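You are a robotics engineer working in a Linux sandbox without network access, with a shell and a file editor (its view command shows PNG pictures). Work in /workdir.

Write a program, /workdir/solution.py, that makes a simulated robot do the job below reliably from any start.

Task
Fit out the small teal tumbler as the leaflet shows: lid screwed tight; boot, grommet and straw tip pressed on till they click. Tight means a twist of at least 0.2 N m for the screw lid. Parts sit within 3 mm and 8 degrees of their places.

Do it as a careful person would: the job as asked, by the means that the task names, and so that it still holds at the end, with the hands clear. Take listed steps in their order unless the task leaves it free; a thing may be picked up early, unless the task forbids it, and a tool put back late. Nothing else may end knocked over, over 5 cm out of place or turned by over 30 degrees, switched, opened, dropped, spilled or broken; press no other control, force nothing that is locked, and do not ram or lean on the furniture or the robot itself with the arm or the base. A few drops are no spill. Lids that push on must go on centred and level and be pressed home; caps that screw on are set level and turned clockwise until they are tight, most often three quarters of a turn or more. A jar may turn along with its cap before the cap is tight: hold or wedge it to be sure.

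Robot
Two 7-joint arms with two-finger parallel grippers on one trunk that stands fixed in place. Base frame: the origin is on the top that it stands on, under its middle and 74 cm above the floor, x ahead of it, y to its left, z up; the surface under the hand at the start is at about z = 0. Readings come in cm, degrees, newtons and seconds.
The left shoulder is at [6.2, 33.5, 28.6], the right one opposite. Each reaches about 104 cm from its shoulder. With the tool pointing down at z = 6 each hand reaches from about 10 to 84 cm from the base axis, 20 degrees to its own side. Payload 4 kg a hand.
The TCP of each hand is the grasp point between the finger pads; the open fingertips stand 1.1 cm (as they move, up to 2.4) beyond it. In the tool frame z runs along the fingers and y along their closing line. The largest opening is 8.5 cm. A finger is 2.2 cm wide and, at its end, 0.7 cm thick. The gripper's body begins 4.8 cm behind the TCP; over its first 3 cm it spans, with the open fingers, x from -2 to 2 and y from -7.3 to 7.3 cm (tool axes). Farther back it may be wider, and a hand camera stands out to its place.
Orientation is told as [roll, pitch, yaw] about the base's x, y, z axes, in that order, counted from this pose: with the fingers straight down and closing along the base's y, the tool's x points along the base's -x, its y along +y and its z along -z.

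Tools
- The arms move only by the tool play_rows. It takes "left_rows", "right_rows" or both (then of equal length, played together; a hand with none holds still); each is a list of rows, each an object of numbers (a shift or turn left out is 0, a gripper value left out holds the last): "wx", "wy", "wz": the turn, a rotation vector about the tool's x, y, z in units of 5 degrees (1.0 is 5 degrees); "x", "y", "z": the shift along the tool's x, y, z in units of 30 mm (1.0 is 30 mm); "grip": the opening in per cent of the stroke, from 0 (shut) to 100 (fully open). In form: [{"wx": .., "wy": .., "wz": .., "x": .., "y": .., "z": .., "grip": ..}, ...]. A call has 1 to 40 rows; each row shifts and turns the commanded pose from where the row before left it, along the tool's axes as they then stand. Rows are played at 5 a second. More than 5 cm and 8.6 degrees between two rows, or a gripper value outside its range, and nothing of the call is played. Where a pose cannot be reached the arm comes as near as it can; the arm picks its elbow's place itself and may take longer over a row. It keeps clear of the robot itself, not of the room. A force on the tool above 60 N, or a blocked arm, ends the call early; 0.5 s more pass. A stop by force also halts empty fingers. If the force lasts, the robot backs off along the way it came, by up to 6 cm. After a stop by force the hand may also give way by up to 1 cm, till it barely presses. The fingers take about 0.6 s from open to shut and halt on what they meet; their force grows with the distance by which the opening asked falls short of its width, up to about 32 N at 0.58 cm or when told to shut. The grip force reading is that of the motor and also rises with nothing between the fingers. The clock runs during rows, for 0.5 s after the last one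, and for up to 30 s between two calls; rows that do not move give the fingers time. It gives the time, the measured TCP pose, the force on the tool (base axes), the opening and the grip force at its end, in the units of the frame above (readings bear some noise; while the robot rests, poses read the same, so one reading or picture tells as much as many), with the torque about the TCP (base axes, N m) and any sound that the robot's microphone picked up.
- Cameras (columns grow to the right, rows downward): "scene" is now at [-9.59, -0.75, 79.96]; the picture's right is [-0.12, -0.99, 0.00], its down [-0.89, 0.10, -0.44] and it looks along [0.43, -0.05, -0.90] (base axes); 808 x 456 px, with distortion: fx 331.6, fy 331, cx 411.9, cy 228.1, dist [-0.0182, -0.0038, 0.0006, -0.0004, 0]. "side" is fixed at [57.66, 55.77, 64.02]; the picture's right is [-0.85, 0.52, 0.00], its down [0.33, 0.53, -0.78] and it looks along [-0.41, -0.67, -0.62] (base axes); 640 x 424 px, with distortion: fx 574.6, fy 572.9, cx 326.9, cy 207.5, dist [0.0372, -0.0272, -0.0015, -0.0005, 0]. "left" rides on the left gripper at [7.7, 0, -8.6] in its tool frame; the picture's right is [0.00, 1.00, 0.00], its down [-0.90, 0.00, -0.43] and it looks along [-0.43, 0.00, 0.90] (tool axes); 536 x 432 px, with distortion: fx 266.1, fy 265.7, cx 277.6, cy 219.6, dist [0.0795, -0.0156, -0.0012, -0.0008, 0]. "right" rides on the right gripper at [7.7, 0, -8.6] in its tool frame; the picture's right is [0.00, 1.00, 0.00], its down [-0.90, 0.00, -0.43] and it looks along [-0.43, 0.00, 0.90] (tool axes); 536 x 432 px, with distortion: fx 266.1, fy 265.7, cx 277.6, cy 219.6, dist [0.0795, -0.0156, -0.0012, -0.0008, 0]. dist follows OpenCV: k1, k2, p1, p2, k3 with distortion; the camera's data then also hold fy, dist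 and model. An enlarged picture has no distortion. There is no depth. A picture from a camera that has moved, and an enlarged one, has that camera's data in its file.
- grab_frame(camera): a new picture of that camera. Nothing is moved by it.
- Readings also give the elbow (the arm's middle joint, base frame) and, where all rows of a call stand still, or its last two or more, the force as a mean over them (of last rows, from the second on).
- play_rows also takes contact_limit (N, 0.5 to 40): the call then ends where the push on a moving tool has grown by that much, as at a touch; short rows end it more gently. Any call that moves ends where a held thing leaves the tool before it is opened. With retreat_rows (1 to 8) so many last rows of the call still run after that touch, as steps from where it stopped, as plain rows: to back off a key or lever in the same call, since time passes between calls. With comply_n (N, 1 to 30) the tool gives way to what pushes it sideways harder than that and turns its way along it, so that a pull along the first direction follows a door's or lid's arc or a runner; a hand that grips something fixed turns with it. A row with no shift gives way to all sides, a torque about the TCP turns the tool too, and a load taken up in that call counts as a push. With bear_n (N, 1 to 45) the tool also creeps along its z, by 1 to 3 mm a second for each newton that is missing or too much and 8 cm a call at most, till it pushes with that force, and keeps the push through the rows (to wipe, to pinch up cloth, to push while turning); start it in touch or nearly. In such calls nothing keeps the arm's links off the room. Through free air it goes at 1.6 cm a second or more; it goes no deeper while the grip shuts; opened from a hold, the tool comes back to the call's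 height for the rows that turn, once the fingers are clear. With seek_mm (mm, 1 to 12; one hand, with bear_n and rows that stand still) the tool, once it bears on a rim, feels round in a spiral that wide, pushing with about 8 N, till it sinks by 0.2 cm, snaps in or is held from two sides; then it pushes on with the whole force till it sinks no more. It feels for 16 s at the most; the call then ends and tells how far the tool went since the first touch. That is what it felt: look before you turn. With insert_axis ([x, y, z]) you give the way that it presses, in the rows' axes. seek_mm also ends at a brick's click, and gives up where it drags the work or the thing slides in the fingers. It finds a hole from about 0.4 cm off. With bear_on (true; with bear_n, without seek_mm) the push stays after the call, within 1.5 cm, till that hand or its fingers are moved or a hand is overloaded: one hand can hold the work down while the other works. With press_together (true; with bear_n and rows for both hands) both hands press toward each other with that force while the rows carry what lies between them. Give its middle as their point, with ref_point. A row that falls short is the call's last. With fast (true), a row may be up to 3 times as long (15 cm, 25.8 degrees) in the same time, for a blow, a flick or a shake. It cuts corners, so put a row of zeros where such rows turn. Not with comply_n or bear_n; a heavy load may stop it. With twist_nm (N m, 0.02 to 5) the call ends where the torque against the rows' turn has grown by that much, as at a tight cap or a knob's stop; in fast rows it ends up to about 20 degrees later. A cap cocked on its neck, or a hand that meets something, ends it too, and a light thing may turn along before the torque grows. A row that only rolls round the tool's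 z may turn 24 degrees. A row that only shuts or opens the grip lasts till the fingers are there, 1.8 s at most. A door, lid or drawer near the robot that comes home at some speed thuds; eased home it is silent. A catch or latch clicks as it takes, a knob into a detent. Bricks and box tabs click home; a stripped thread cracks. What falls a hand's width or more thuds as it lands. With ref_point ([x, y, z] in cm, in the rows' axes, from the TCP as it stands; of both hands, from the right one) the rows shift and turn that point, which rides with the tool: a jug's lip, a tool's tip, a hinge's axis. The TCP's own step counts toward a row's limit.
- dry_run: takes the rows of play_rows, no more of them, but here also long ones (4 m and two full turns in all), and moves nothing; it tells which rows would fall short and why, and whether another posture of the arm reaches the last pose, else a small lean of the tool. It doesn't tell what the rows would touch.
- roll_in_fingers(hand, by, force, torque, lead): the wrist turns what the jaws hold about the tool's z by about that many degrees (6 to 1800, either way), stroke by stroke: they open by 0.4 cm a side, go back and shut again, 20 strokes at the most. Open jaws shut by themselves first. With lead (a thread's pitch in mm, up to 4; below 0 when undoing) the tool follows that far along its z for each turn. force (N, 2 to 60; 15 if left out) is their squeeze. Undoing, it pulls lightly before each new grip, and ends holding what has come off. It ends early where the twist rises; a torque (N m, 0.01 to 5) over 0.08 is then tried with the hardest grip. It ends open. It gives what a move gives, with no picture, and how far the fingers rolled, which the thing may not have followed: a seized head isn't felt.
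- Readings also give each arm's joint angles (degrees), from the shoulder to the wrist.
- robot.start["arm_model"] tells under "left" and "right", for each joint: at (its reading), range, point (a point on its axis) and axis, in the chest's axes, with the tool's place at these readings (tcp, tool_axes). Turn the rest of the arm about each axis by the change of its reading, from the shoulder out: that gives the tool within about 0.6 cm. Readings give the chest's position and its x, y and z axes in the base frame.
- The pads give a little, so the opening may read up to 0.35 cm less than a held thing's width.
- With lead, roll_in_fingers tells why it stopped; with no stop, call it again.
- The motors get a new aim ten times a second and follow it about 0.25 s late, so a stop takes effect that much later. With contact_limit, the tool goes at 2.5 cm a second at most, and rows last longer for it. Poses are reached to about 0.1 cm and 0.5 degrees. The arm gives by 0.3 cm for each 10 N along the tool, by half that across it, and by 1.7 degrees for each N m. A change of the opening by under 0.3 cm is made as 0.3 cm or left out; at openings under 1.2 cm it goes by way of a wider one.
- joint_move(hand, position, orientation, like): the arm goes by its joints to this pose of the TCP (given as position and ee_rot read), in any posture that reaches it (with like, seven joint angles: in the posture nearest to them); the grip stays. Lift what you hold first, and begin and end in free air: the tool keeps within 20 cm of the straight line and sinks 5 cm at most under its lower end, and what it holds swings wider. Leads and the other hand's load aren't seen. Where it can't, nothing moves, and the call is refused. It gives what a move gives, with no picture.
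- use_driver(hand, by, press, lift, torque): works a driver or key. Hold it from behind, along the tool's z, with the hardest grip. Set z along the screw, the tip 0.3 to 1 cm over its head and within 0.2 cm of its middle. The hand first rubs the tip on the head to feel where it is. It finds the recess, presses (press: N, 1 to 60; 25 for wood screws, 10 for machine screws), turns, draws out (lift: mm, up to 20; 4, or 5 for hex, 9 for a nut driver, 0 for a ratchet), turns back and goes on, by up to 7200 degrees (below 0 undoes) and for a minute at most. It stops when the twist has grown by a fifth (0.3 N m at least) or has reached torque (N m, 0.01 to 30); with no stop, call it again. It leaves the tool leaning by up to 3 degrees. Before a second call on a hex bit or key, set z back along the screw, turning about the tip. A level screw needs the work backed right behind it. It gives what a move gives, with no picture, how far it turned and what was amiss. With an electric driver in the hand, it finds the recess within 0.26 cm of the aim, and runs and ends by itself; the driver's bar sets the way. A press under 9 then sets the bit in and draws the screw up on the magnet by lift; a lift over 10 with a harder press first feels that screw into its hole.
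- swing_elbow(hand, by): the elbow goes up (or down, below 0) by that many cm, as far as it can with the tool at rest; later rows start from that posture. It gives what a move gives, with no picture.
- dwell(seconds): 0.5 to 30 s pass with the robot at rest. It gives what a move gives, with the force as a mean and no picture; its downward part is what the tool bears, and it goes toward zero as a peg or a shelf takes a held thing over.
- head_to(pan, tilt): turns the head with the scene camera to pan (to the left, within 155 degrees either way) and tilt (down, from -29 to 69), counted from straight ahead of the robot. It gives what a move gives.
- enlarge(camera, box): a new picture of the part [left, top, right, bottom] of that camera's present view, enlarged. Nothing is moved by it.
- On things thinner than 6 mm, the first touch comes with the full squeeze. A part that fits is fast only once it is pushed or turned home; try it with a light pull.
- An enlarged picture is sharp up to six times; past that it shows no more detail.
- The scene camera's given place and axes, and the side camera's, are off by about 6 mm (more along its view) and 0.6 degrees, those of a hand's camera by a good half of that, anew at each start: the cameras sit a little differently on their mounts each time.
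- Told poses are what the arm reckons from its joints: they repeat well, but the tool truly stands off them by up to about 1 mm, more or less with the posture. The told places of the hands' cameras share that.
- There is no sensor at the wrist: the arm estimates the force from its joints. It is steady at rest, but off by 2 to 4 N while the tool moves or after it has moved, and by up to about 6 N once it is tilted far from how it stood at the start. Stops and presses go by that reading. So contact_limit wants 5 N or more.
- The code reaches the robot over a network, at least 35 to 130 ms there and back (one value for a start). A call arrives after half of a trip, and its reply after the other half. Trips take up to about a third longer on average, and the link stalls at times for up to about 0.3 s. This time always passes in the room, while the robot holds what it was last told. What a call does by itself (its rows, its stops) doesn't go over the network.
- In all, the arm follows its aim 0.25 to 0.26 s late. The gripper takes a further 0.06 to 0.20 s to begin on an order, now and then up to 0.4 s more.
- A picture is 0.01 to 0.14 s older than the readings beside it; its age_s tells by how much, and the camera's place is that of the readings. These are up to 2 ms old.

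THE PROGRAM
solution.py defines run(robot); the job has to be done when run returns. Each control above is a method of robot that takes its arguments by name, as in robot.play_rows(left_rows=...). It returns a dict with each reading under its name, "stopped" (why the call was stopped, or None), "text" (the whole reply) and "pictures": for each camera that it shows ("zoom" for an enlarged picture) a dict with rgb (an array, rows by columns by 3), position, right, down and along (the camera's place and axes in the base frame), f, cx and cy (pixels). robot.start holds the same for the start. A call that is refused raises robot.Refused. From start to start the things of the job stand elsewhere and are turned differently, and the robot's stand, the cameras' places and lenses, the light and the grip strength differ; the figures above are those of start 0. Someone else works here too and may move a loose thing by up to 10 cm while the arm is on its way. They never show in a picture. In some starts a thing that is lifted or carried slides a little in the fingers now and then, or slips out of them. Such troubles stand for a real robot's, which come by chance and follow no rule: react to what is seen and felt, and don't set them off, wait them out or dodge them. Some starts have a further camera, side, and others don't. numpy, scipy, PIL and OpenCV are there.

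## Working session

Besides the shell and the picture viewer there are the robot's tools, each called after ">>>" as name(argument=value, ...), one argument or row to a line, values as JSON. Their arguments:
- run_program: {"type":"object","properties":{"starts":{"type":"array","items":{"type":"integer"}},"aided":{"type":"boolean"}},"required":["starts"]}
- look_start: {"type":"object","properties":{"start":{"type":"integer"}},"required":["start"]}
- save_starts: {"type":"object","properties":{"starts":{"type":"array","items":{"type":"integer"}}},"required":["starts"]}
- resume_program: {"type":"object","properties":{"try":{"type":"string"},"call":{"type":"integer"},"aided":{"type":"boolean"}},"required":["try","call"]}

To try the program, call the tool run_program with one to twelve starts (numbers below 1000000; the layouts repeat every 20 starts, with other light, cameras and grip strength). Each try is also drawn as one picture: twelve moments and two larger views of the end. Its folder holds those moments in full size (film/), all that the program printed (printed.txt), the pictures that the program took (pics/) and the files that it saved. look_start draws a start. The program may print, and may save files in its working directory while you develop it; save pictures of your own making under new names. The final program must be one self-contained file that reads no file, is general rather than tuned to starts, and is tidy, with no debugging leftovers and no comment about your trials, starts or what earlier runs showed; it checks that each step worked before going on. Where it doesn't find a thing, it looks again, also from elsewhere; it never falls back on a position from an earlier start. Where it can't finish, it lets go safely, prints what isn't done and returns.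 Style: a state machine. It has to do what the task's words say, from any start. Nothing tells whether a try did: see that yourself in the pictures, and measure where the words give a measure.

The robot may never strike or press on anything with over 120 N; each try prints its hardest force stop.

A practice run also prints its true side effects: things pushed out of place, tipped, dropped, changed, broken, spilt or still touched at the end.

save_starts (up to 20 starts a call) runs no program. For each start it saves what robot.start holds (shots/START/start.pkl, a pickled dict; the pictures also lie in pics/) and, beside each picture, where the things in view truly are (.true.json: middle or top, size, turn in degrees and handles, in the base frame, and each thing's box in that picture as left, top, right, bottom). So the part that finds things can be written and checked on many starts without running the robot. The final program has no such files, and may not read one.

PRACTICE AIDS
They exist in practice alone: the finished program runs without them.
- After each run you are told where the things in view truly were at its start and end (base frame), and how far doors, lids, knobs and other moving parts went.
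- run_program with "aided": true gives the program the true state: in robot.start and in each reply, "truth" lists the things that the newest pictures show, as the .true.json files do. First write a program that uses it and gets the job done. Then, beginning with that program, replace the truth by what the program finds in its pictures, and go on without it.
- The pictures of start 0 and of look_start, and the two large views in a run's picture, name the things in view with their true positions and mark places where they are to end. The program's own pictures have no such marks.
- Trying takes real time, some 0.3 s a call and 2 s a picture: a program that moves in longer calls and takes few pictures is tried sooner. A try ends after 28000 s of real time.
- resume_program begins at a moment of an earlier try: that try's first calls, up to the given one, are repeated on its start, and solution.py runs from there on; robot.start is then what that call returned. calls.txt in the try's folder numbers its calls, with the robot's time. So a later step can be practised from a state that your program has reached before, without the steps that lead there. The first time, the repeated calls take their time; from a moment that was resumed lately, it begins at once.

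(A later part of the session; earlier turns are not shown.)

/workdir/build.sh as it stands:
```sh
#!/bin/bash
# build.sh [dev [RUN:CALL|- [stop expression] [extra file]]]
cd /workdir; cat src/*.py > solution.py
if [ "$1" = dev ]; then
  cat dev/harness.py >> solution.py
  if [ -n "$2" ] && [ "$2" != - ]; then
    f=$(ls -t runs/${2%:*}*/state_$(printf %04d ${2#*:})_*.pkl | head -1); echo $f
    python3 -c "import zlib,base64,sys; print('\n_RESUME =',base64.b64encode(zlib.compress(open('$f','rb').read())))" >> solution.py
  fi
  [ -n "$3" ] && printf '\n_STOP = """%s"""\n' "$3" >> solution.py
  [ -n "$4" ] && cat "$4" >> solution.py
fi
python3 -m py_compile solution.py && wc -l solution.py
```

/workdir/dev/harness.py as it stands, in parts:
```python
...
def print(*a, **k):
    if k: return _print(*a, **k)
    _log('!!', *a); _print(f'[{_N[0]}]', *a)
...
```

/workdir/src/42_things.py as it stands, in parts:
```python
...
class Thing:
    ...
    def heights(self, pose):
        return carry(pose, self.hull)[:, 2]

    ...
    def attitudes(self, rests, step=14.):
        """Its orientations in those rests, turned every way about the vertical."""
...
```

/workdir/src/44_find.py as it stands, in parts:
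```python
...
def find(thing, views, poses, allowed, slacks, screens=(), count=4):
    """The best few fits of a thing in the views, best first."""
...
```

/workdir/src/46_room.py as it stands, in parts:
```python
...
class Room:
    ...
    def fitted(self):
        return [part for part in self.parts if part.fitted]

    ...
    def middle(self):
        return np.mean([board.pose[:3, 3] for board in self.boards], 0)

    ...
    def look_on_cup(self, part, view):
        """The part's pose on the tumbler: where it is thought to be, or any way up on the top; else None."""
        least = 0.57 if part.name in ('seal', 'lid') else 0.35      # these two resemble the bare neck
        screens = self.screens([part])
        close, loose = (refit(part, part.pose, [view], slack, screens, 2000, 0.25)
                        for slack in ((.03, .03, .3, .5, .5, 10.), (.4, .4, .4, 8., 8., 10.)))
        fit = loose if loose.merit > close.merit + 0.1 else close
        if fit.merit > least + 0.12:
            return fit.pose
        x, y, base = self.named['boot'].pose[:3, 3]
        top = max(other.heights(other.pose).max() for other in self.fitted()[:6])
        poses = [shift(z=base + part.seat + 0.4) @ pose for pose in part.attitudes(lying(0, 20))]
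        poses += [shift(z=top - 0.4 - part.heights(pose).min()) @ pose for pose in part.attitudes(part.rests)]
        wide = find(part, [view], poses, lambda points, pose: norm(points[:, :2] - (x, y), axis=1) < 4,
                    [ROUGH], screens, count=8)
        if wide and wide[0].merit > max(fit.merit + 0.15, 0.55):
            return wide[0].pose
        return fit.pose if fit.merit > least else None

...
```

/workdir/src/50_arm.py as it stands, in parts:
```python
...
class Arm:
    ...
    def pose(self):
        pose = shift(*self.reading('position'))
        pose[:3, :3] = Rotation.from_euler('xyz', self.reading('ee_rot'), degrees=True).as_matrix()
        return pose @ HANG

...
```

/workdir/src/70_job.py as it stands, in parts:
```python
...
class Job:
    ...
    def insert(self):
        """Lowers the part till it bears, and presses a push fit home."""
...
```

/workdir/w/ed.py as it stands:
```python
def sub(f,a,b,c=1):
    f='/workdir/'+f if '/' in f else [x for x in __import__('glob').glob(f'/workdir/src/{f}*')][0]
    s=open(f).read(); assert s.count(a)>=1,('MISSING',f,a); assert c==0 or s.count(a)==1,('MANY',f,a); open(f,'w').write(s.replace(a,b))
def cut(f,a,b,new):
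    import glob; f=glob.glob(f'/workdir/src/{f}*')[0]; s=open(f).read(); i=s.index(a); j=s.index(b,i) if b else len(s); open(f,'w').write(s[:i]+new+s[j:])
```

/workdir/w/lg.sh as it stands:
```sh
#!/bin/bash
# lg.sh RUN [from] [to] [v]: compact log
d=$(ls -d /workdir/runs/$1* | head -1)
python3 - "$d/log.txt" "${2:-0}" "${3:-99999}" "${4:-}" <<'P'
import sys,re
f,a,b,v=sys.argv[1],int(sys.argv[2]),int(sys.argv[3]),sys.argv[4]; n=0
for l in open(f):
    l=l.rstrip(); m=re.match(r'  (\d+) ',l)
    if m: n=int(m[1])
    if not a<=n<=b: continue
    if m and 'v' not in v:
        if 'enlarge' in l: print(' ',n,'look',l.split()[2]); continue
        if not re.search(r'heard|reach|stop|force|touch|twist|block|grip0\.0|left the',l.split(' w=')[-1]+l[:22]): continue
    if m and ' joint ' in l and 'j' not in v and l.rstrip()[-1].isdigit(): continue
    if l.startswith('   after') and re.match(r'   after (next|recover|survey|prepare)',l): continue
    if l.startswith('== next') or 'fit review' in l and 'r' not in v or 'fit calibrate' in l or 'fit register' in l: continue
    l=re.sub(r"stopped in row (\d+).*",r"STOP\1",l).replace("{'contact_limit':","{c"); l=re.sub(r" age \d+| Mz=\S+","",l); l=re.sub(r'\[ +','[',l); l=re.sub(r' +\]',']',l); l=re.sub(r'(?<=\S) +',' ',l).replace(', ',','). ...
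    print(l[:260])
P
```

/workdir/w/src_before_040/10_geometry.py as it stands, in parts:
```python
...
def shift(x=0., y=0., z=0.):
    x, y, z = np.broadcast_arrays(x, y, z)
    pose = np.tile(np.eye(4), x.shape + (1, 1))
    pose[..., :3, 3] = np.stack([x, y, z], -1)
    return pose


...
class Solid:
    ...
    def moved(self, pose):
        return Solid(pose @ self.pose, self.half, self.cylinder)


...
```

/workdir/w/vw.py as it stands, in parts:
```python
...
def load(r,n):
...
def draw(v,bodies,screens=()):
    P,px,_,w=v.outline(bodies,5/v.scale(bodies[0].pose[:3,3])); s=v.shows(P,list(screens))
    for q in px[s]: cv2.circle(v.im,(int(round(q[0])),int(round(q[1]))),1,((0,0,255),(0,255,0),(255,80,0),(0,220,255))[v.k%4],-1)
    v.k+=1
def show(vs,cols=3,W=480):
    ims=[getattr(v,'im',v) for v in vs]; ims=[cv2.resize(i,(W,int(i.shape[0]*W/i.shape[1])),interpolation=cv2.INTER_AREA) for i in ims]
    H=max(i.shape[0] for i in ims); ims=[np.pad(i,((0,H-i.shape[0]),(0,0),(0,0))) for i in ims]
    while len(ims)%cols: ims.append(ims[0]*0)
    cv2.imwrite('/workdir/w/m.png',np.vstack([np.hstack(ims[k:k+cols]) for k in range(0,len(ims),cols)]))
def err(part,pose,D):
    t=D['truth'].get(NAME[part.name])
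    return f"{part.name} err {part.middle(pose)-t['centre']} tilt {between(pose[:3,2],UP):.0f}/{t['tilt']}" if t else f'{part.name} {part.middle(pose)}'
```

View /workdir/w/m.png

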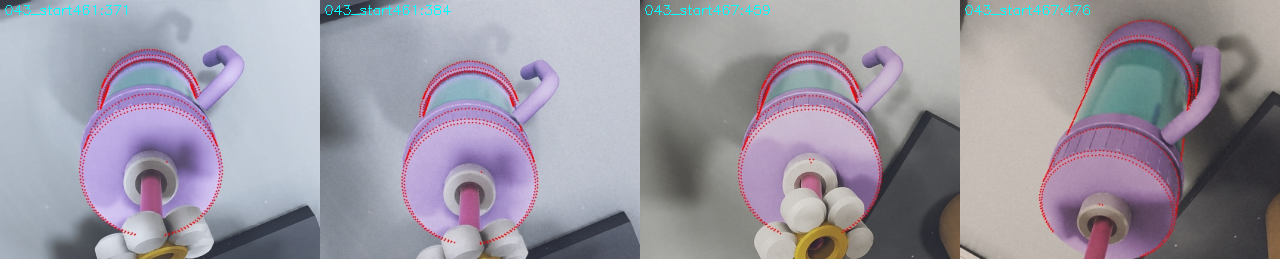

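```bash
cd /workdir; cp -r src w/src_before_044; cat > w/e1.py <<'E'
import sys; sys.path.insert(0,'/workdir/w')
from ed import *
sub('46',"""        wide = find(part, [view], poses, lambda points""","""        if straw.fitted:            # it may be caught on the straw's end
            end = straw.heights(straw.pose).max()
            poses += [shift(z=end - part.middle(pose)[2]) @ pose for pose in part.attitudes(part.rests)]
        wide = find(part, [view], poses, lambda points""")
sub('46',"""        x, y, base = self.named['boot'].pose[:3, 3]
        top =""","""        (x, y, base), straw = self.named['boot'].pose[:3, 3], self.named['straw']
        top =""")
E
python3 w/e1.py; cat > w/t1.py <<'E'
import sys; sys.path.insert(0,'/workdir/w')
from vw import *
import time
vs=[]
for r,n in (('043_start461',365),('043_start461',376),('043_start467',451),('043_start467',467)):
    v,room,D=load(r,n); p=room.named['daisy']; room.placed=p
    t=time.time(); pose=room.look_on_cup(p,v); print(r,n,[q.name for q in room.fitted()][-1],None if pose is None else err(p,pose,D),time.time()-t)
    if pose is not None: draw(v,moved(p.bodies,pose))
    vs.append(v)
show(vs,4,320)
E
python3 w/t1.py
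```

```text
043_start461 365 straw daisy err [ 0.04 -0.05  0.03] tilt 39/39 11.107931137084961
043_start461 376 straw daisy err [-0.   -0.12 -0.  ] tilt 40/39 12.551138877868652
043_start467 451 straw daisy err [-0.02  0.04 -0.02] tilt 23/23 12.806641101837158
043_start467 467 straw daisy err [-0.03  0.03 -0.  ] tilt 23/23 14.03834342956543
```

View /workdir/w/m.png

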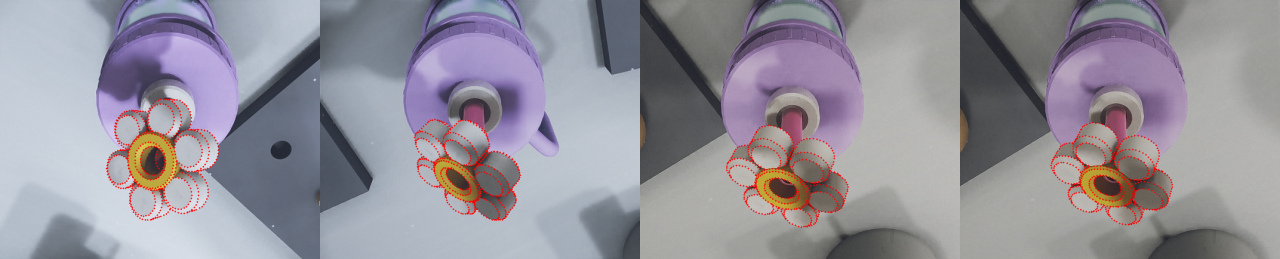

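```bash
cd /workdir; sed -n '358,363p' runs/043_start461/calls.txt | cut -c1-150; ls runs/043_start461/state_036*; ls runs/043_start467/state_04[45]*; ./build.sh dev 043_start461:360
```

```text
358 607.1 s enlarge
359 607.3 s enlarge
360 607.6 s enlarge
361 619.1 s joint_move
362 622.3 s joint_move
363 625.2 s joint_move
runs/043_start461/state_0360_check.pkl
runs/043_start461/state_0360_next.pkl
runs/043_start467/state_0445_check.pkl
runs/043_start467/state_0445_next.pkl
runs/043_start467/state_0459_check.pkl
runs/043_start461/state_0360_check.pkl
2622 solution.py
```

>>> resume_program(
  try="043_start461",
  call=360,
  aided=true,
)

```text
start 461: the program ran to its end; ended at 864 s after 128 calls; force stops 0; side effects: none; picture: runs/044_start461/film.png
truly, at the start (base frame, cm): silicone boot middle [25.3, 5.5, 1.3], turned -111.0 degrees; ring handle middle [24.3, 23.9, 5.9], turned -94.0 degrees; seal ring middle [25.5, 33.8, 2.9], turned -94.0 degrees; drinking straw middle [29.7, -18.2, 9.1], turned -106.0 degrees; daisy topper middle [20.4, -10.9, 3.2], turned -106.0 degrees; small teal tumbler middle [38.4, 32.6, 4.6], turned -98.0 degrees; screw lid middle [28.3, -9.7, 2.8], turned -141.0 degrees; straw grommet middle [21.9, -5.6, 2.0], turned -106.0 degrees; straw tip middle [18.9, -16.2, 3.9], turned -106.0 degrees; tumbler leaflet middle [54.2, 3.2, 13.3], turned -92.0 degrees; lid parts board middle [26.2, -12.5, 1.7], turned -106.0 degrees; cup parts board middle [30.5, 27.1, 4.6], turned -94.0 degrees
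truly, at the end (base frame, cm): silicone boot middle [25.1, 5.7, 1.3], turned -154.0 degrees; ring handle middle [23.8, 5.2, 8.4], turned -164.0 degrees; seal ring middle [25.1, 5.7, 12.9], turned 163.0 degrees; drinking straw middle [25.2, 5.6, 10.1], turned -72.0 degrees; daisy topper middle [25.1, 5.7, 15.3], turned -103.0 degrees; small teal tumbler middle [25.1, 5.7, 6.8], turned 16.0 degrees; screw lid middle [25.1, 5.7, 12.8], turned 40.0 degrees; straw grommet middle [25.1, 5.7, 14.0], turned -124.0 degrees; straw tip middle [25.1, 5.6, 19.3], turned -65.0 degrees
[371] daisy: it sits askew
[384] daisy: it sits askew
[488] The tumbler is fitted out.
cpu 38
```

```bash
cd /workdir; ./build.sh dev 043_start467:445; for s in 465 466 476; do echo == $s; cat runs/043_start$s/printed.txt | grep -v '^ ' | tail -25 | cut -c1-200; done
```

```text
runs/043_start467/state_0445_check.pkl
2622 solution.py
== 465
[103] FORCED DROP handle [22.73 14.73 14.14]
[105] handle: it slipped out of the fingers
[124] handle: it is not where it was seen
[190] handle: the handle is nowhere to be seen
[205] handle: it is not seen in its place
[208] handle: it is not seen in its place
[281] handle: the handle is nowhere to be seen
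[298] handle: it is not seen in its place
[301] handle: it is not seen in its place
[317] handle: it is not where it was seen
[396] handle: the handle is nowhere to be seen
[412] handle: it is not seen in its place
[415] handle: it is not seen in its place
[431] handle: it is not where it was seen
[447] Not done: handle, seal, lid, grommet, straw, daisy, tip
cpu 530
== 466
[65] FORCED DROP tumbler [29.17  1.23 21.51]
[67] tumbler: the left arm was stopped: the held thing left the tool (forced)
[150] FORCED DROP handle [10.56  3.36 26.18]
[152] handle: the left arm was stopped: the held thing left the tool (forced)
[169] handle: it is not where it was seen
[204] handle: the handle is not seen in the fingers
[209] handle: the right arm was stopped: stopped (right hand): the held thing left the tool; the commanded pose is now the measured one
[272] handle: the handle is nowhere to be seen
[290] handle: it is not seen in its place
[293] handle: it is not seen in its place
[309] handle: it lies elsewhere
[318] handle: it is not where it was seen
[360] handle: it has moved
[380] handle: it is not where it was seen
[411] handle: it lies elsewhere
[415] handle: it lies elsewhere
[430] Not done: handle, seal, lid, grommet, straw, daisy, tip
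cpu 504
== 476
[101] FORCED DROP handle [26.17  9.35 22.55]
[103] handle: the right arm was stopped: the held thing left the tool (forced)
[301] grommet: the right arm was stopped: stopped (right hand): the held thing left the tool; the commanded pose is now the measured one
[319] grommet: it sits askew
[322] grommet: it sits askew
[391] FORCED DROP straw [ 31.84 -16.99  28.69]
[393] straw: the left arm was stopped: the held thing left the tool (forced)
[574] FORCED DROP tip [ 22.33 -24.34   9.73]
[576] tip: it slipped out of the fingers
[637] tip: the tip is nowhere to be seen
[652] tip: it is not seen in its place
[655] tip: it is not seen in its place
[673] tip: it is not where it was seen
[744] tip: the tip is nowhere to be seen
[761] tip: it is not seen in its place
[769] tip: it is not seen in its place
[798] tip: the left arm was stopped: stopped (left hand): the held thing left the tool; the commanded pose is now the measured one
[819] tip: no hand can take it where it lies
[838] tip: no hand can take it where it lies
[855] tip: no hand can take it where it lies
[874] tip: no hand can take it where it lies
[890] Not done: tip
cpu 322
```

>>> resume_program(
  try="043_start467",
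  call=445,
  aided=true,
)

```text
start 467: the program ran to its end; ended at 1062 s after 138 calls; force stops 0; side effects: none; picture: runs/045_start467/film.png
truly, at the start (base frame, cm): silicone boot middle [21.5, -4.1, 1.3], turned -84.0 degrees; ring handle middle [23.2, 8.9, 5.9], turned -87.0 degrees; seal ring middle [23.2, 18.9, 2.9], turned -87.0 degrees; drinking straw middle [34.7, -29.7, 9.1], turned -88.0 degrees; daisy topper middle [23.5, -25.7, 3.2], turned -88.0 degrees; small teal tumbler middle [32.5, 17.9, 4.6], turned -16.0 degrees; screw lid middle [31.5, -20.5, 2.8], turned 105.0 degrees; straw grommet middle [23.3, -20.2, 2.0], turned -88.0 degrees; straw tip middle [23.7, -31.2, 3.9], turned -88.0 degrees; mica tub middle [61.5, -67.0, 3.5], turned -74.0 degrees; tumbler leaflet middle [54.4, -15.0, 13.3], turned -96.0 degrees; cup parts board middle [29.0, 12.9, 4.6], turned -87.0 degrees; lid parts board middle [29.5, -25.4, 1.7], turned -88.0 degrees
truly, at the end (base frame, cm): silicone boot middle [21.9, -4.3, 1.3], turned -127.0 degrees; ring handle middle [20.5, -4.0, 8.4], turned 168.0 degrees; seal ring middle [21.9, -4.3, 12.9], turned -160.0 degrees; drinking straw middle [22.0, -4.3, 10.1], turned -84.0 degrees; daisy topper middle [21.9, -4.3, 15.3], turned 47.0 degrees; small teal tumbler middle [21.9, -4.3, 6.8], turned 18.0 degrees; screw lid middle [21.9, -4.3, 12.8], turned -27.0 degrees; straw grommet middle [21.9, -4.3, 14.0], turned -74.0 degrees; straw tip middle [22.0, -4.3, 19.3], turned -95.0 degrees
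[459] daisy: it sits askew
[476] daisy: it sits askew
[583] The tumbler is fitted out.
cpu 36
```

```bash
cd /workdir; w/lg.sh 043_start465 100 192 | grep -vE 'fit (<gen|settled|cup)|survey 0\.[0-9]+ (seal|lid|grommet|straw|daisy|tip)' | cut -c1-200; ls runs/043_start465/film
```

```text
  102 l grip0.0 t=170.3 p=[22.7,14.79,10.12] r=[-0.2,0.6,-58.7] F=[1.0,-1.5,-0.3] w=6.29 T[22.8,13.3,5.9]/0 T[23.6,-3.2,6.8]/0
!! FORCED DROP handle [22.73 14.73 14.14]
  105 l grip0.0 t=175.5 p=[22.73,14.72,14.13] r=[-0.2,0.6,-58.7] F=[-0.1,0.0,-0.9] w=0.0 T[18.4,2.5,3.5]/118 T[23.6,-3.2,6.8]/0
   after pick cpu 0.6: handle at [22.73 13.35 10.02] err [4.33 10.85 6.52] tilt 0.5/118
!! handle: it slipped out of the fingers
== recover handle [105]
  106 l grip0.0 t=176.3 p=[22.73,14.72,14.13] r=[-0.2,0.6,-58.7] F=[-0.1,0.0,-0.8] w=0.0 T[18.4,2.5,3.5]/118 T[23.6,-3.2,6.8]/0
== survey handle [108]
  114 look scene
  115 look left
  116 look right
  117 look scene
  118 look scene
     survey 0.36 handle at [18.56 1.21 2.49] err [0.16 -1.29 -1.01] tilt 94.7/118
     fit with_bow:handle score 0.43 shown 0.91 step [0. 0. 0.] [0.11 0.13 0.3]
== inspect handle [118]
  124 look left
     fit look_for:handle score 0.25 shown 0.95 step [-0.09 -0.5 -0.03] [-0.1 0.03 -6.85]
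     look_for 0.32 handle at [18.18 1.56 2.17] err [-0.22 -0.94 -1.33] tilt 102.1/118
     fit look_for:handle score 0.25 shown 0.95 step [-0.09 -0.5 -0.03] [-0.1 0.03 -6.85]
     look_for 0.32 handle at [18.18 1.56 2.17] err [-0.22 -0.94 -1.33] tilt 102.1/118
   after inspect cpu 22.3: handle: none
!! handle: it is not where it was seen
== recover handle [124]
== survey handle [126]
  134 look scene
  135 look left
  136 look right
  137 look scene
  138 look scene
== search handle [138]
  142 look left
     look_for 0.33 handle at [16.49 2.69 2.59] err [-1.91 0.19 -0.91] tilt 77.5/118
  145 look left
     look_for 0.30 handle at [17.31 8. 0.71] err [-1.09 5.5 -2.79] tilt 51.4/118
  150 look left
     look_for 0.09 handle at [21.8 24.39 5.42] err [3.4 21.89 1.92] tilt 180.0/118
  153 look left
     look_for handle nothing
  160 look right
     look_for 0.24 handle at [24.86 1.99 2.55] err [6.46 -0.51 -0.95] tilt 90.0/118
  167 look left
     look_for handle nothing
  171 look left
     look_for 0.23 handle at [42.08 -14.87 2.43] err [23.68 -17.37 -1.07] tilt 90.0/118
  176 look left
     look_for 0.22 handle at [25.2 -9.4 4.38] err [6.8 -11.9 0.88] tilt 97.6/118
  179 look left
     look_for 0.39 handle at [32.87 -29.16 2.42] err [14.47 -31.66 -1.08] tilt 90.1/118
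  187 look right
     look_for handle nothing
  190 look right
     look_for 0.11 handle at [34.02 -26.19 2.39] err [15.62 -28.69 -1.11] tilt 36.5/118
   after search cpu 62.4: handle at [25.21 -3.42 8.51] err [6.81 -5.92 5.01] tilt 0.0/118
!! handle: the handle is nowhere to be seen
== recover handle [190]
== survey handle [192]
00_0s.png
01_32s.png
02_85s.png
03_140s.png
04_189s.png
05_304s.png
06_423s.png
07_566s.png
08_737s.png
09_868s.png
10_1012s.png
11_1137s.png
```

```bash
cd /workdir; cat > w/raw.py <<'E'
import sys; sys.path.insert(0,'/workdir/w')
from vw import *
# raw.py cols W run:ids
ims=[]
for a in sys.argv[3:]:
    r,ids=a.split(':')
    for i in ids.split(','):
        v,_,_=load(r,int(i)); im=cv2.resize(v.im,(640,int(v.im.shape[0]*640/v.im.shape[1]))); cv2.putText(im,f'{r}:{i}',(4,18),0,.6,(255,255,0),1); ims.append(im)
show(ims,int(sys.argv[1]),int(sys.argv[2]))
E
ls runs/043_start465/view_01* | xargs -n1 basename | tr '\n' ' '
```

```text
view_0114.pkl view_0115.pkl view_0116.pkl view_0117.pkl view_0118.pkl view_0124.pkl view_0134.pkl view_0135.pkl view_0136.pkl view_0137.pkl view_0138.pkl view_0142.pkl view_0145.pkl view_0150.pkl view_0153.pkl view_0160.pkl view_0167.pkl view_0171.pkl view_0176.pkl view_0179.pkl view_0187.pkl view_0190.pkl view_0196.pkl view_0197.pkl view_0198.pkl view_0199.pkl 
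```

```bash
cd /workdir; python3 w/raw.py 3 426 043_start465:117,124,142 043_start466:169,204,318; w/lg.sh 043_start466 148 430 | grep -E '^(==|!!)|handle at|T\[' | grep -v '== \(recover\|survey\)' | cut -c1-160 | head -90
```

```text
  148 l grip0.0 t=260.4 p=[22.87,11.96,10.18] r=[0.1,-0.4,85.3] F=[1.1,2.0,1.6] w=6.27 T[23.1,10.5,5.9]/0 T[21.2,-7.3,6.8]/0
   after pick cpu 0.7: handle at [23.14 10.66 10.13] err [0.04 0.16 0.13] tilt 0.3/0
== line_up handle [149]
!! FORCED DROP handle [10.56 3.36 26.18]
  151 l grip7.3 t=266.6 p=[10.65,3.37,26.21] r=[1.4,-1.4,72.9] F=[0.8,0.5,0.9] w=7.29 T[6.4,5.3,3.3]/178 T[21.2,-7.3,6.8]/0 heard: thud
  152 l grip0.0 t=267.9 p=[10.65,3.37,26.21] r=[1.4,-1.4,72.9] F=[0.8,0.4,1.0] w=0.0 T[6.3,5.4,3.3]/180 T[21.2,-7.3,6.8]/0
   after line_up cpu 0.4: handle at [10.53 2.14 22.06] err [4.23 -3.26 18.76] tilt 1.9/180
!! handle: the left arm was stopped: the held thing left the tool (forced)
  153 l grip0.0 t=268.7 p=[10.65,3.37,26.21] r=[1.4,-1.4,72.9] F=[0.9,0.4,0.8] w=0.0 T[6.3,5.4,3.3]/180 T[21.2,-7.3,6.8]/0
     survey 0.41 handle at [26.14 -21.93 5.9] err [19.84 -27.33 2.6] tilt 0.1/180
== inspect handle [165]
     look_for 0.21 handle at [26.91 -21.48 6.1] err [20.61 -26.88 2.8] tilt 6.7/180
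     look_for 0.34 handle at [31.05 -24.94 2.41] err [24.75 -30.34 -0.89] tilt 44.5/180
!! handle: it is not where it was seen
== search handle [180]
     look_for 0.78 handle at [6.31 5.57 3.58] err [0.01 0.17 0.28] tilt 180.0/180
   after search cpu 6.9: handle at [6.31 5.57 3.58] err [0.01 0.17 0.28] tilt 180.0/180
== inspect handle [185]
     look_for 0.61 handle at [6.38 5.39 3.43] err [0.08 -0.01 0.13] tilt 179.8/180
   after inspect cpu 4.3: handle at [6.38 5.39 3.43] err [0.08 -0.01 0.13] tilt 179.8/180
== pick handle [190]
  202 r grip0.0 t=398.8 p=[5.11,6.52,2.37] r=[0.1,-14.9,-97.6] F=[0.2,0.8,4.1] w=6.24 T[6.5,5.3,3.4]/176 T[21.2,-7.3,6.8]/0
   after pick cpu 0.7: handle at [6.39 5.41 7.51] err [-0.01 1.81 1.61] tilt 179.8/138
== hand_over handle [203]
   after hand_over cpu 0.3: handle at [6.39 5.41 7.51] err [-0.01 1.81 1.61] tilt 179.8/138
!! handle: the handle is not seen in the fingers
  206 r grip0.0 t=403.4 p=[5.16,6.36,6.18] r=[-0.1,-14.9,-97.5] F=[1.1,-0.1,1.0] w=6.21 T[6.4,3.6,5.9]/138 T[21.2,-7.3,6.8]/0
  209 r joint t=411.4 p=[42.59,-29.91,38.68] r=[-6.4,1.2,-158.8] F=[-0.5,-0.3,0.6] w=0.0 T[43.1,-23.5,1.8]/65 T[21.2,-7.3,6.8]/0 stopped (right hand): the held 
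!! handle: the right arm was stopped: stopped (right hand): the held thing left the tool; the commanded pose is now the measured one
  211 r grip0.0 t=412.9 p=[42.58,-29.77,38.68] r=[-6.4,1.1,-158.7] F=[0.0,-0.3,1.5] w=0.0 T[43.1,-23.5,1.8]/65 T[21.2,-7.3,6.8]/0
== search handle [221]
     look_for 0.40 handle at [39.01 -27.62 2.13] err [-4.09 -4.12 0.33] tilt 90.0/65
     look_for 0.33 handle at [38.88 -25.99 0.7] err [-4.22 -2.49 -1.1] tilt 56.6/65
     look_for 0.42 handle at [39.45 -27.38 2.62] err [-3.65 -3.88 0.82] tilt 89.8/65
     look_for 0.16 handle at [38.79 -18.27 0.71] err [-4.31 5.23 -1.09] tilt 50.3/65
     look_for 0.17 handle at [26.44 -28.65 4.01] err [-16.66 -5.15 2.21] tilt 83.8/65
     look_for 0.13 handle at [25.9 -23.42 5.07] err [-17.2 0.08 3.27] tilt 173.6/65
     look_for 0.18 handle at [22.86 -7.38 2.42] err [-20.24 16.12 0.62] tilt 103.1/65
     look_for 0.14 handle at [21.81 -3.34 3.21] err [-21.29 20.16 1.41] tilt 179.9/65
     look_for 0.15 handle at [49.59 37.04 2.37] err [6.49 60.54 0.57] tilt 110.9/65
   after search cpu 66.1: handle at [22.68 -7.39 8.51] err [-20.42 16.11 6.71] tilt 0.0/65
!! handle: the handle is nowhere to be seen
== check handle [284]
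!! handle: it is not seen in its place
   after check cpu 6.5: handle at [22.49 -7.88 8.51] err [-20.61 15.62 6.71] tilt 0.0/65
== check handle [290]
!! handle: it is not seen in its place
     survey 0.42 handle at [25.68 -20.86 5.88] err [-17.42 2.64 4.08] tilt 0.0/65
== inspect handle [303]
     look_for 0.31 handle at [26.98 -21.42 2.33] err [-16.12 2.08 0.53] tilt 37.0/65
     look_for 0.50 handle at [28.46 -23.3 4.9] err [-14.64 0.2 3.1] tilt 166.7/65
!! handle: it lies elsewhere
   after inspect cpu 13.6: handle at [28.46 -23.3 4.9] err [-14.64 0.2 3.1] tilt 166.7/65
== inspect handle [309]
     look_for 0.29 handle at [32.7 -22.05 2.87] err [-10.4 1.45 1.07] tilt 37.0/65
     look_for 0.31 handle at [32.69 -22.16 2.95] err [-10.41 1.34 1.15] tilt 37.1/65
!! handle: it is not where it was seen
== search handle [329]
     look_for 0.20 handle at [40.49 -23.07 5.12] err [-2.61 0.43 3.32] tilt 169.9/65
     look_for 0.53 handle at [39.45 -27.3 2.48] err [-3.65 -3.8 0.68] tilt 88.1/65
   after search cpu 28.2: handle at [39.42 -27.38 2.45] err [-3.68 -3.88 0.65] tilt 90.0/65
== inspect handle [341]
     look_for 0.46 handle at [41.55 -28.92 2.1] err [-1.55 -5.42 0.3] tilt 36.5/65
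   after inspect cpu 8.8: handle at [41.55 -28.92 2.1] err [-1.55 -5.42 0.3] tilt 36.5/65
== pick handle [350]
   after pick cpu 0.7: handle at [41.55 -28.92 2.1] err [-1.55 -5.42 0.3] tilt 36.5/65
!! handle: it has moved
     survey 0.42 handle at [25.74 -20.93 5.89] err [-17.36 2.57 4.09] tilt 8.2/65
== inspect handle [374]
     look_for 0.36 handle at [26.31 -22.22 4.34] err [-16.79 1.28 2.54] tilt 106.5/65
     look_for 0.33 handle at [31.99 -23.61 2.51] err [-11.11 -0.11 0.71] tilt 33.6/65
!! handle: it is not where it was seen
== search handle [392]
     look_for 0.45 handle at [39.51 -27.53 2.34] err [-3.59 -4.03 0.54] tilt 88.0/65
     look_for 0.41 handle at [39.42 -27.4 2.52] err [-3.68 -3.9 0.72] tilt 89.8/65
     look_for 0.56 handle at [41.77 -24.67 5.43] err [-1.33 -1.17 3.63] tilt 172.4/65
   after search cpu 35.1: handle at [42.43 -24.19 3.56] err [-0.67 -0.69 1.76] tilt 171.5/65
== inspect handle [407]
     look_for 0.37 handle at [46.43 -22.11 3.58] err [3.33 1.39 1.78] tilt 159.0/65
     look_for 0.52 handle at [49.38 -21.49 0.79] err [6.28 2.01 -1.01] tilt 31.6/65
!! handle: it lies elsewhere
   after inspect cpu 31.2: handle at [49.22 -21.44 1.03] err [6.12 2.06 -0.77] tilt 31.4/65
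== inspect handle [411]
     look_for 0.50 handle at [48.12 -23.21 0.54] err [5.02 0.29 -1.26] tilt 31.3/65
!! handle: it lies elsewhere
   after inspect cpu 4.9: handle at [46.31 -23.28 3.32] err [3.21 0.22 1.52] tilt 32.9/65
== give_up handle [415]
   after give_up cpu 0.0: handle at [46.31 -23.28 3.32] err [3.21 0.22 1.52] tilt 32.9/65
== finish handle [427]
   after finish cpu 0.1: handle at [46.31 -23.28 3.32] err [3.21 0.22 1.52] tilt 32.9/65
```

View /workdir/w/m.png

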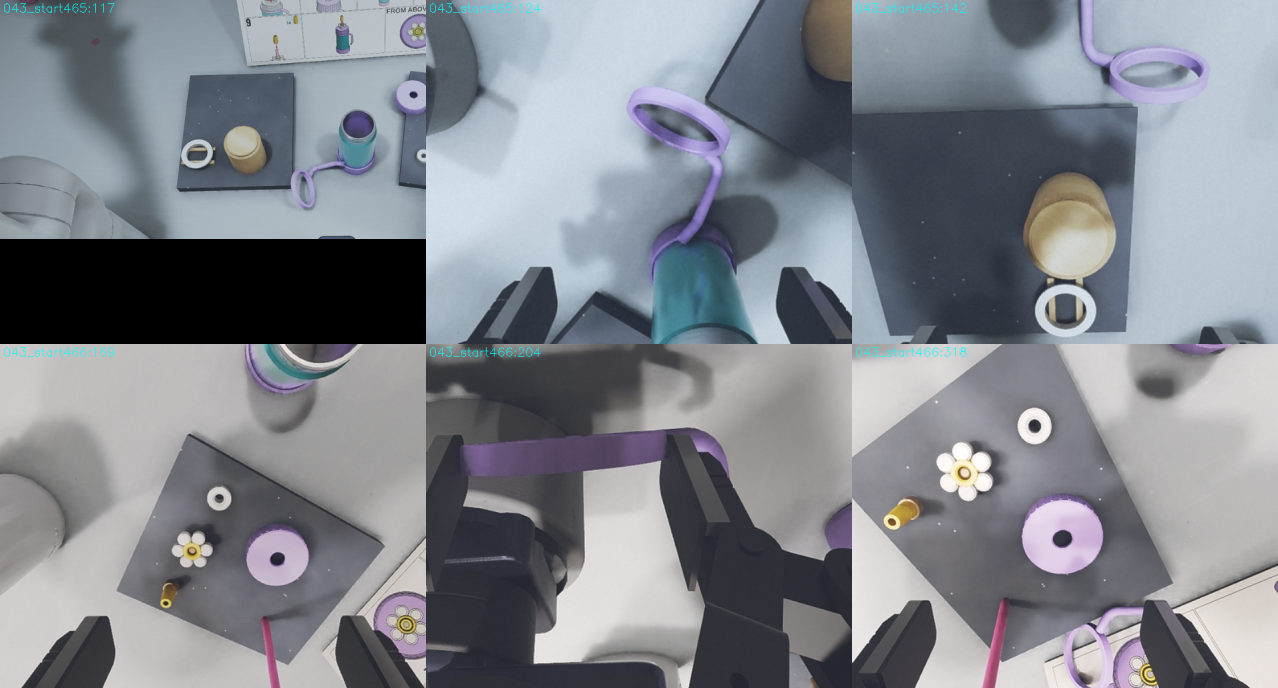

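```bash
cd /workdir; cat src/40_vision.py
```

```text
# --------------------------------------------------------------------------- seeing

BINS = 12       # of the edges' directions
HUES = {'purple': (43., 45., 0.06), 'teal': (148., 36., 0.15), 'pink': (0., 36., 0.12),     # hue, its play, and ...
        'yellow': (-80., 36., 0.15), 'wood': (-58., 36., 0.08)}                             # ... the least saturation


def tints(rgb):
    """The chroma (as complex numbers) and the brightness of a picture, on a log scale."""
    r, g, b = np.moveaxis(np.log(cv2.GaussianBlur(np.asarray(rgb, np.float32), (0, 0), 1.) + 12), -1, 0)
    return (r - g) / 1.414 + 1j * (2 * b - r - g) / 2.449, (r + g + b) / 3


def colour_cast(rgb):
    """The chroma of grey in a picture that shows mostly the table."""
    chroma, light = tints(rgb)
    chroma = chroma[light > np.percentile(light, 40)]
    return np.median(chroma.real) + 1j * np.median(chroma.imag)


def sector(normals):
    """The bins of edges with these normals."""
    return np.round(azimuth(normals) / 180 * BINS).astype(int) % BINS


def told_camera(picture):
    camera = shift(*picture['position'])
    camera[:3, :3] = np.column_stack([picture[axis] for axis in ('right', 'down', 'along')])
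    return camera


class View:
    """An enlarged picture with its camera's pose, its edges and its colours."""

    def __init__(self, picture, camera, cast=0., screens=()):
        self.rgb = np.asarray(picture['rgb'], np.float32)
        self.camera = camera
        self.focal, self.middle = picture['f'], np.array([picture['cx'], picture['cy']])
        self.size = np.array(self.rgb.shape[1::-1])
        self.screens = list(screens)        # bodies that stand in the way
        chroma, light = tints(self.rgb)
        self.chroma, self.light = chroma - cast, light - np.percentile(light, 80)
        self._find_edges()

    @property
    def eye(self):
        return self.camera[:3, 3]

    def _find_edges(self):
        smooth = cv2.GaussianBlur(np.log(self.rgb + 40), (0, 0), 1.2)
        gx, gy = (cv2.Sobel(smooth, -1, dx, 1 - dx) / 8 for dx in (1, 0))
        xx, yy, xy = (cv2.GaussianBlur((a * b).mean(2), (0, 0), 0.7)
                      for a, b in ((gx, gx), (gy, gy), (gx, gy)))
        strength = np.sqrt((xx + yy + np.hypot(xx - yy, 2 * xy)) / 2)
        angle = np.arctan2(2 * xy, xx - yy) / 2
        v, u = np.indices(angle.shape, np.float32)
        before, after = (cv2.remap(strength, u + k * np.cos(angle), v + k * np.sin(angle),
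                                   cv2.INTER_LINEAR, borderMode=cv2.BORDER_REPLICATE) for k in (-1, 1))
        crest = (strength >= before) & (strength > after)
        crest &= strength > max(3.2 * np.median(strength), 0.005)
        _, label, stats, _ = cv2.connectedComponentsWithStats(crest.astype(np.uint8))
        crest &= stats[label, cv2.CC_STAT_AREA] >= 10
        crest[:2, :2] = True
        offset = ((before - after) / np.minimum(before - 2 * strength + after, -1e-9) / 2)[crest].clip(-1, 1)
        across = np.column_stack([np.cos(angle[crest]), np.sin(angle[crest])])
        self.edge_pixels = np.column_stack([u[crest], v[crest]]) + offset[:, None] * across
        self.edge_tree = cKDTree(self._keys(self.edge_pixels, across))
        blank = np.ones((BINS,) + crest.shape, np.uint8)
        blank[:, crest] = np.abs(wrap(angle[crest] / np.pi * BINS - np.arange(BINS)[:, None], BINS)) > 1.1
        self.edge_distance = np.stack([cv2.distanceTransform(layer, cv2.DIST_L2, 3) for layer in blank])

    @staticmethod
    def _keys(pixels, across):
        double = 2 * np.arctan2(across[:, 1], across[:, 0])
        return np.column_stack([pixels, 4 * np.cos(double), 4 * np.sin(double)])

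    def project(self, points):
        local = (points - self.eye) @ self.camera[:3, :3]
        return self.middle + self.focal * local[..., :2] / np.maximum(local[..., 2:], 1e-3)

    def rays(self, pixels):
        slopes = (np.asarray(pixels, float) - self.middle) / self.focal
        return np.concatenate([slopes, np.ones_like(slopes[..., :1])], -1) @ self.camera[:3, :3].T

    def at_height(self, pixels, z):
        rays = self.rays(pixels)
        return self.eye + rays * (z - self.eye[2]) / rays[..., 2:]

    def scale(self, point):
        """Pixels for each cm at that point."""
        return self.focal / max((point - self.eye) @ self.camera[:3, 2], 1.)

    def inside(self, pixels):
        return np.all((pixels > 3) & (pixels < self.size - 4), -1)

    def likeness(self, colour):
        """How much each pixel looks like that colour, from 0 to 1."""
        if colour == 'dark':
            return np.clip(-self.light / 0.3, 0, 1)
        if colour == 'white':
            return np.clip(self.light / 0.3 + 2.4, 0, 1) * np.clip(3 - np.abs(self.chroma) / 0.06, 0, 1)
        hue, play, least = HUES[colour]
        chroma = self.chroma * np.exp(-1j * np.radians(hue))
        return np.clip((chroma.real - np.abs(chroma.imag) / np.tan(np.radians(play))) / least, 0, 1)

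    def outline(self, bodies, spacing):
        """The edges that the bodies turn to the camera: points, pixels, the pixels' normals, weights."""
        rows = np.concatenate([body.outline(self.eye, spacing) for body in bodies])
        rows = rows[in_sight(rows[:, :3] + 0.02 * rows[:, 6:9], self.eye, bodies)]
        pixels = self.project(rows[:, :3])
        along = unit(self.project(rows[:, :3] + 0.01 * rows[:, 3:6]) - pixels)
        return rows[:, :3], pixels, along[:, ::-1] * [1, -1], rows[:, 9]

    def shows(self, points, screens):
        seen = self.inside(self.project(points))
        seen[seen] = in_sight(points[seen] + 0.05 * unit(self.eye - points[seen]), self.eye, self.screens + screens)
        return seen

    def flow(self, points, axes):
        """How the points' pixels move with a small shift and turn about the given axes."""
        lever = points - axes[:3, 3]
        moves = [np.broadcast_to(a, points.shape) for a in axes[:3, :3].T]
        moves += [np.cross(a, lever) for a in axes[:3, :3].T]
        here = self.project(points)
        return np.stack([(self.project(points + 1e-3 * m) - here) / 1e-3 for m in moves], -1)

    def lookup(self, image, pixels, *layer):
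        u, v = ((pixels[..., k] + 0.5).clip(0, self.size[k] - 1).astype(int) for k in (0, 1))
        return image[(*layer, v, u)]


class Fit:
    """Fits the pose of bodies (a list, or a list for each view) to the edges in some views.

    The pose may leave its first guess by shifts along, and turns about, the given axes;
    slack holds the likely size of each (three in cm, three in degrees)."""

    def __init__(self, bodies, guess, views, axes, slack, screens=()):
        self.bodies, self.guess, self.views, self.axes = bodies, guess, views, axes
        self.screens = list(screens)
        self.slack = np.maximum(np.r_[slack[:3], np.radians(slack[3:])], 1e-5)
        self.step = np.zeros(6)
        self.score = 0.         # the share of the visible outline that lies on edges
        self.shown = 0.         # the share of the outline that is visible
        self.support = 0        # how much of the pictures' edges it explains

    @property
    def pose(self):
        return self.axes @ nudge(self.step) @ inv(self.axes) @ self.guess

    def bodies_in(self, view):
        return moved(self.bodies[view] if isinstance(self.bodies, dict) else self.bodies, self.pose)

    def _outlines(self, spacing):
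        axes = self.axes @ shift(*self.step[:3])
        outlines, self.shown = [], 0.
        for view in self.views:
            outline = view.outline(self.bodies_in(view), spacing / view.scale(axes[:3, 3]))
            seen = view.shows(outline[0], self.screens)
            if seen.any():
                points, pixels, across, weight = (values[seen] for values in outline)
                rarity = (np.bincount(sector(across))[sector(across)] + 4.) ** -0.75    # short edges count, too
                outlines.append((view, pixels, across, weight * rarity / rarity.mean(), view.flow(points, axes)))
                self.shown = max(self.shown, seen.mean())
        return outlines

    def search(self, tries=3000):
        """Looks for the best pose anywhere within the slack, from coarse to fine."""
        chance = np.random.default_rng(0)
        outlines = self._outlines(7.)
        if not outlines:
            return self
        reach = np.sqrt(np.mean(np.concatenate([np.sum(o[4] ** 2, 1) for o in outlines]), 0))
        blur = np.clip(np.max(reach * self.slack) / 9, 2.5, 9.)
        steps = chance.uniform(-2, 2, (tries, 6)) * self.slack - self.step
        steps[0] = 0
        while True:
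            score = 0
            for view, pixels, across, weight, flow in outlines:
                some = np.argsort(chance.random(len(weight)) / weight)[:160]
                distance = view.lookup(view.edge_distance, pixels[some] + np.tensordot(steps, flow[some], (1, 2)),
                                       sector(across[some]))
                score = score + np.average(np.exp(-0.5 * (distance / blur) ** 2), 1, weight[some]) / len(outlines)
            score -= 0.004 * np.sum(((self.step + steps) / self.slack) ** 2, 1)
            best = steps[np.argsort(-score)[:40]]
            if blur < 1.3:
                self.step = self.step + best[0]
                return self
            spread = np.minimum(blur / np.maximum(reach, 1e-6), self.slack / 2)
            steps = np.concatenate([best, (best[:, None] + chance.normal(size=(40, 20, 6)) * spread).reshape(-1, 6)])
            blur *= 0.7

    def polish(self):
        """Draws the outline onto the nearest edges, and scores how much of it lies on one."""
        for tolerance in (3., 2., 1.2):
            outlines = self._outlines(5.)
            if not outlines:
                return self
            change = np.zeros(6)
            for _ in range(4):
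                normal, pull = np.diag(self.slack ** -2), -(self.step + change) / self.slack ** 2
                found = total = self.support = 0
                for view, pixels, across, weight, flow in outlines:
                    here = pixels + flow @ change
                    distance, index = view.edge_tree.query(view._keys(here, across))
                    miss = np.sum((view.edge_pixels[index] - here) * across, 1)
                    trust = weight * np.exp(-0.5 * (distance / (1.5 * tolerance)) ** 2 - 0.5 * (miss / tolerance) ** 2)
                    slope = np.einsum('ni,nij->nj', across, flow)
                    normal += slope.T @ (slope * trust[:, None]) / 4
                    pull += slope.T @ (miss * trust) / 4
                    met = (distance < 3) & (np.abs(miss) < 1.8)
                    found, total = found + weight @ met, total + weight.sum()
                    self.support += len(np.unique(view.edge_pixels[index[met]] // 5 @ [1, 1000]))
                change += np.linalg.solve(normal, pull)
            self.step = self.step + change
        self.score = found / (total + 5)
        return self
```

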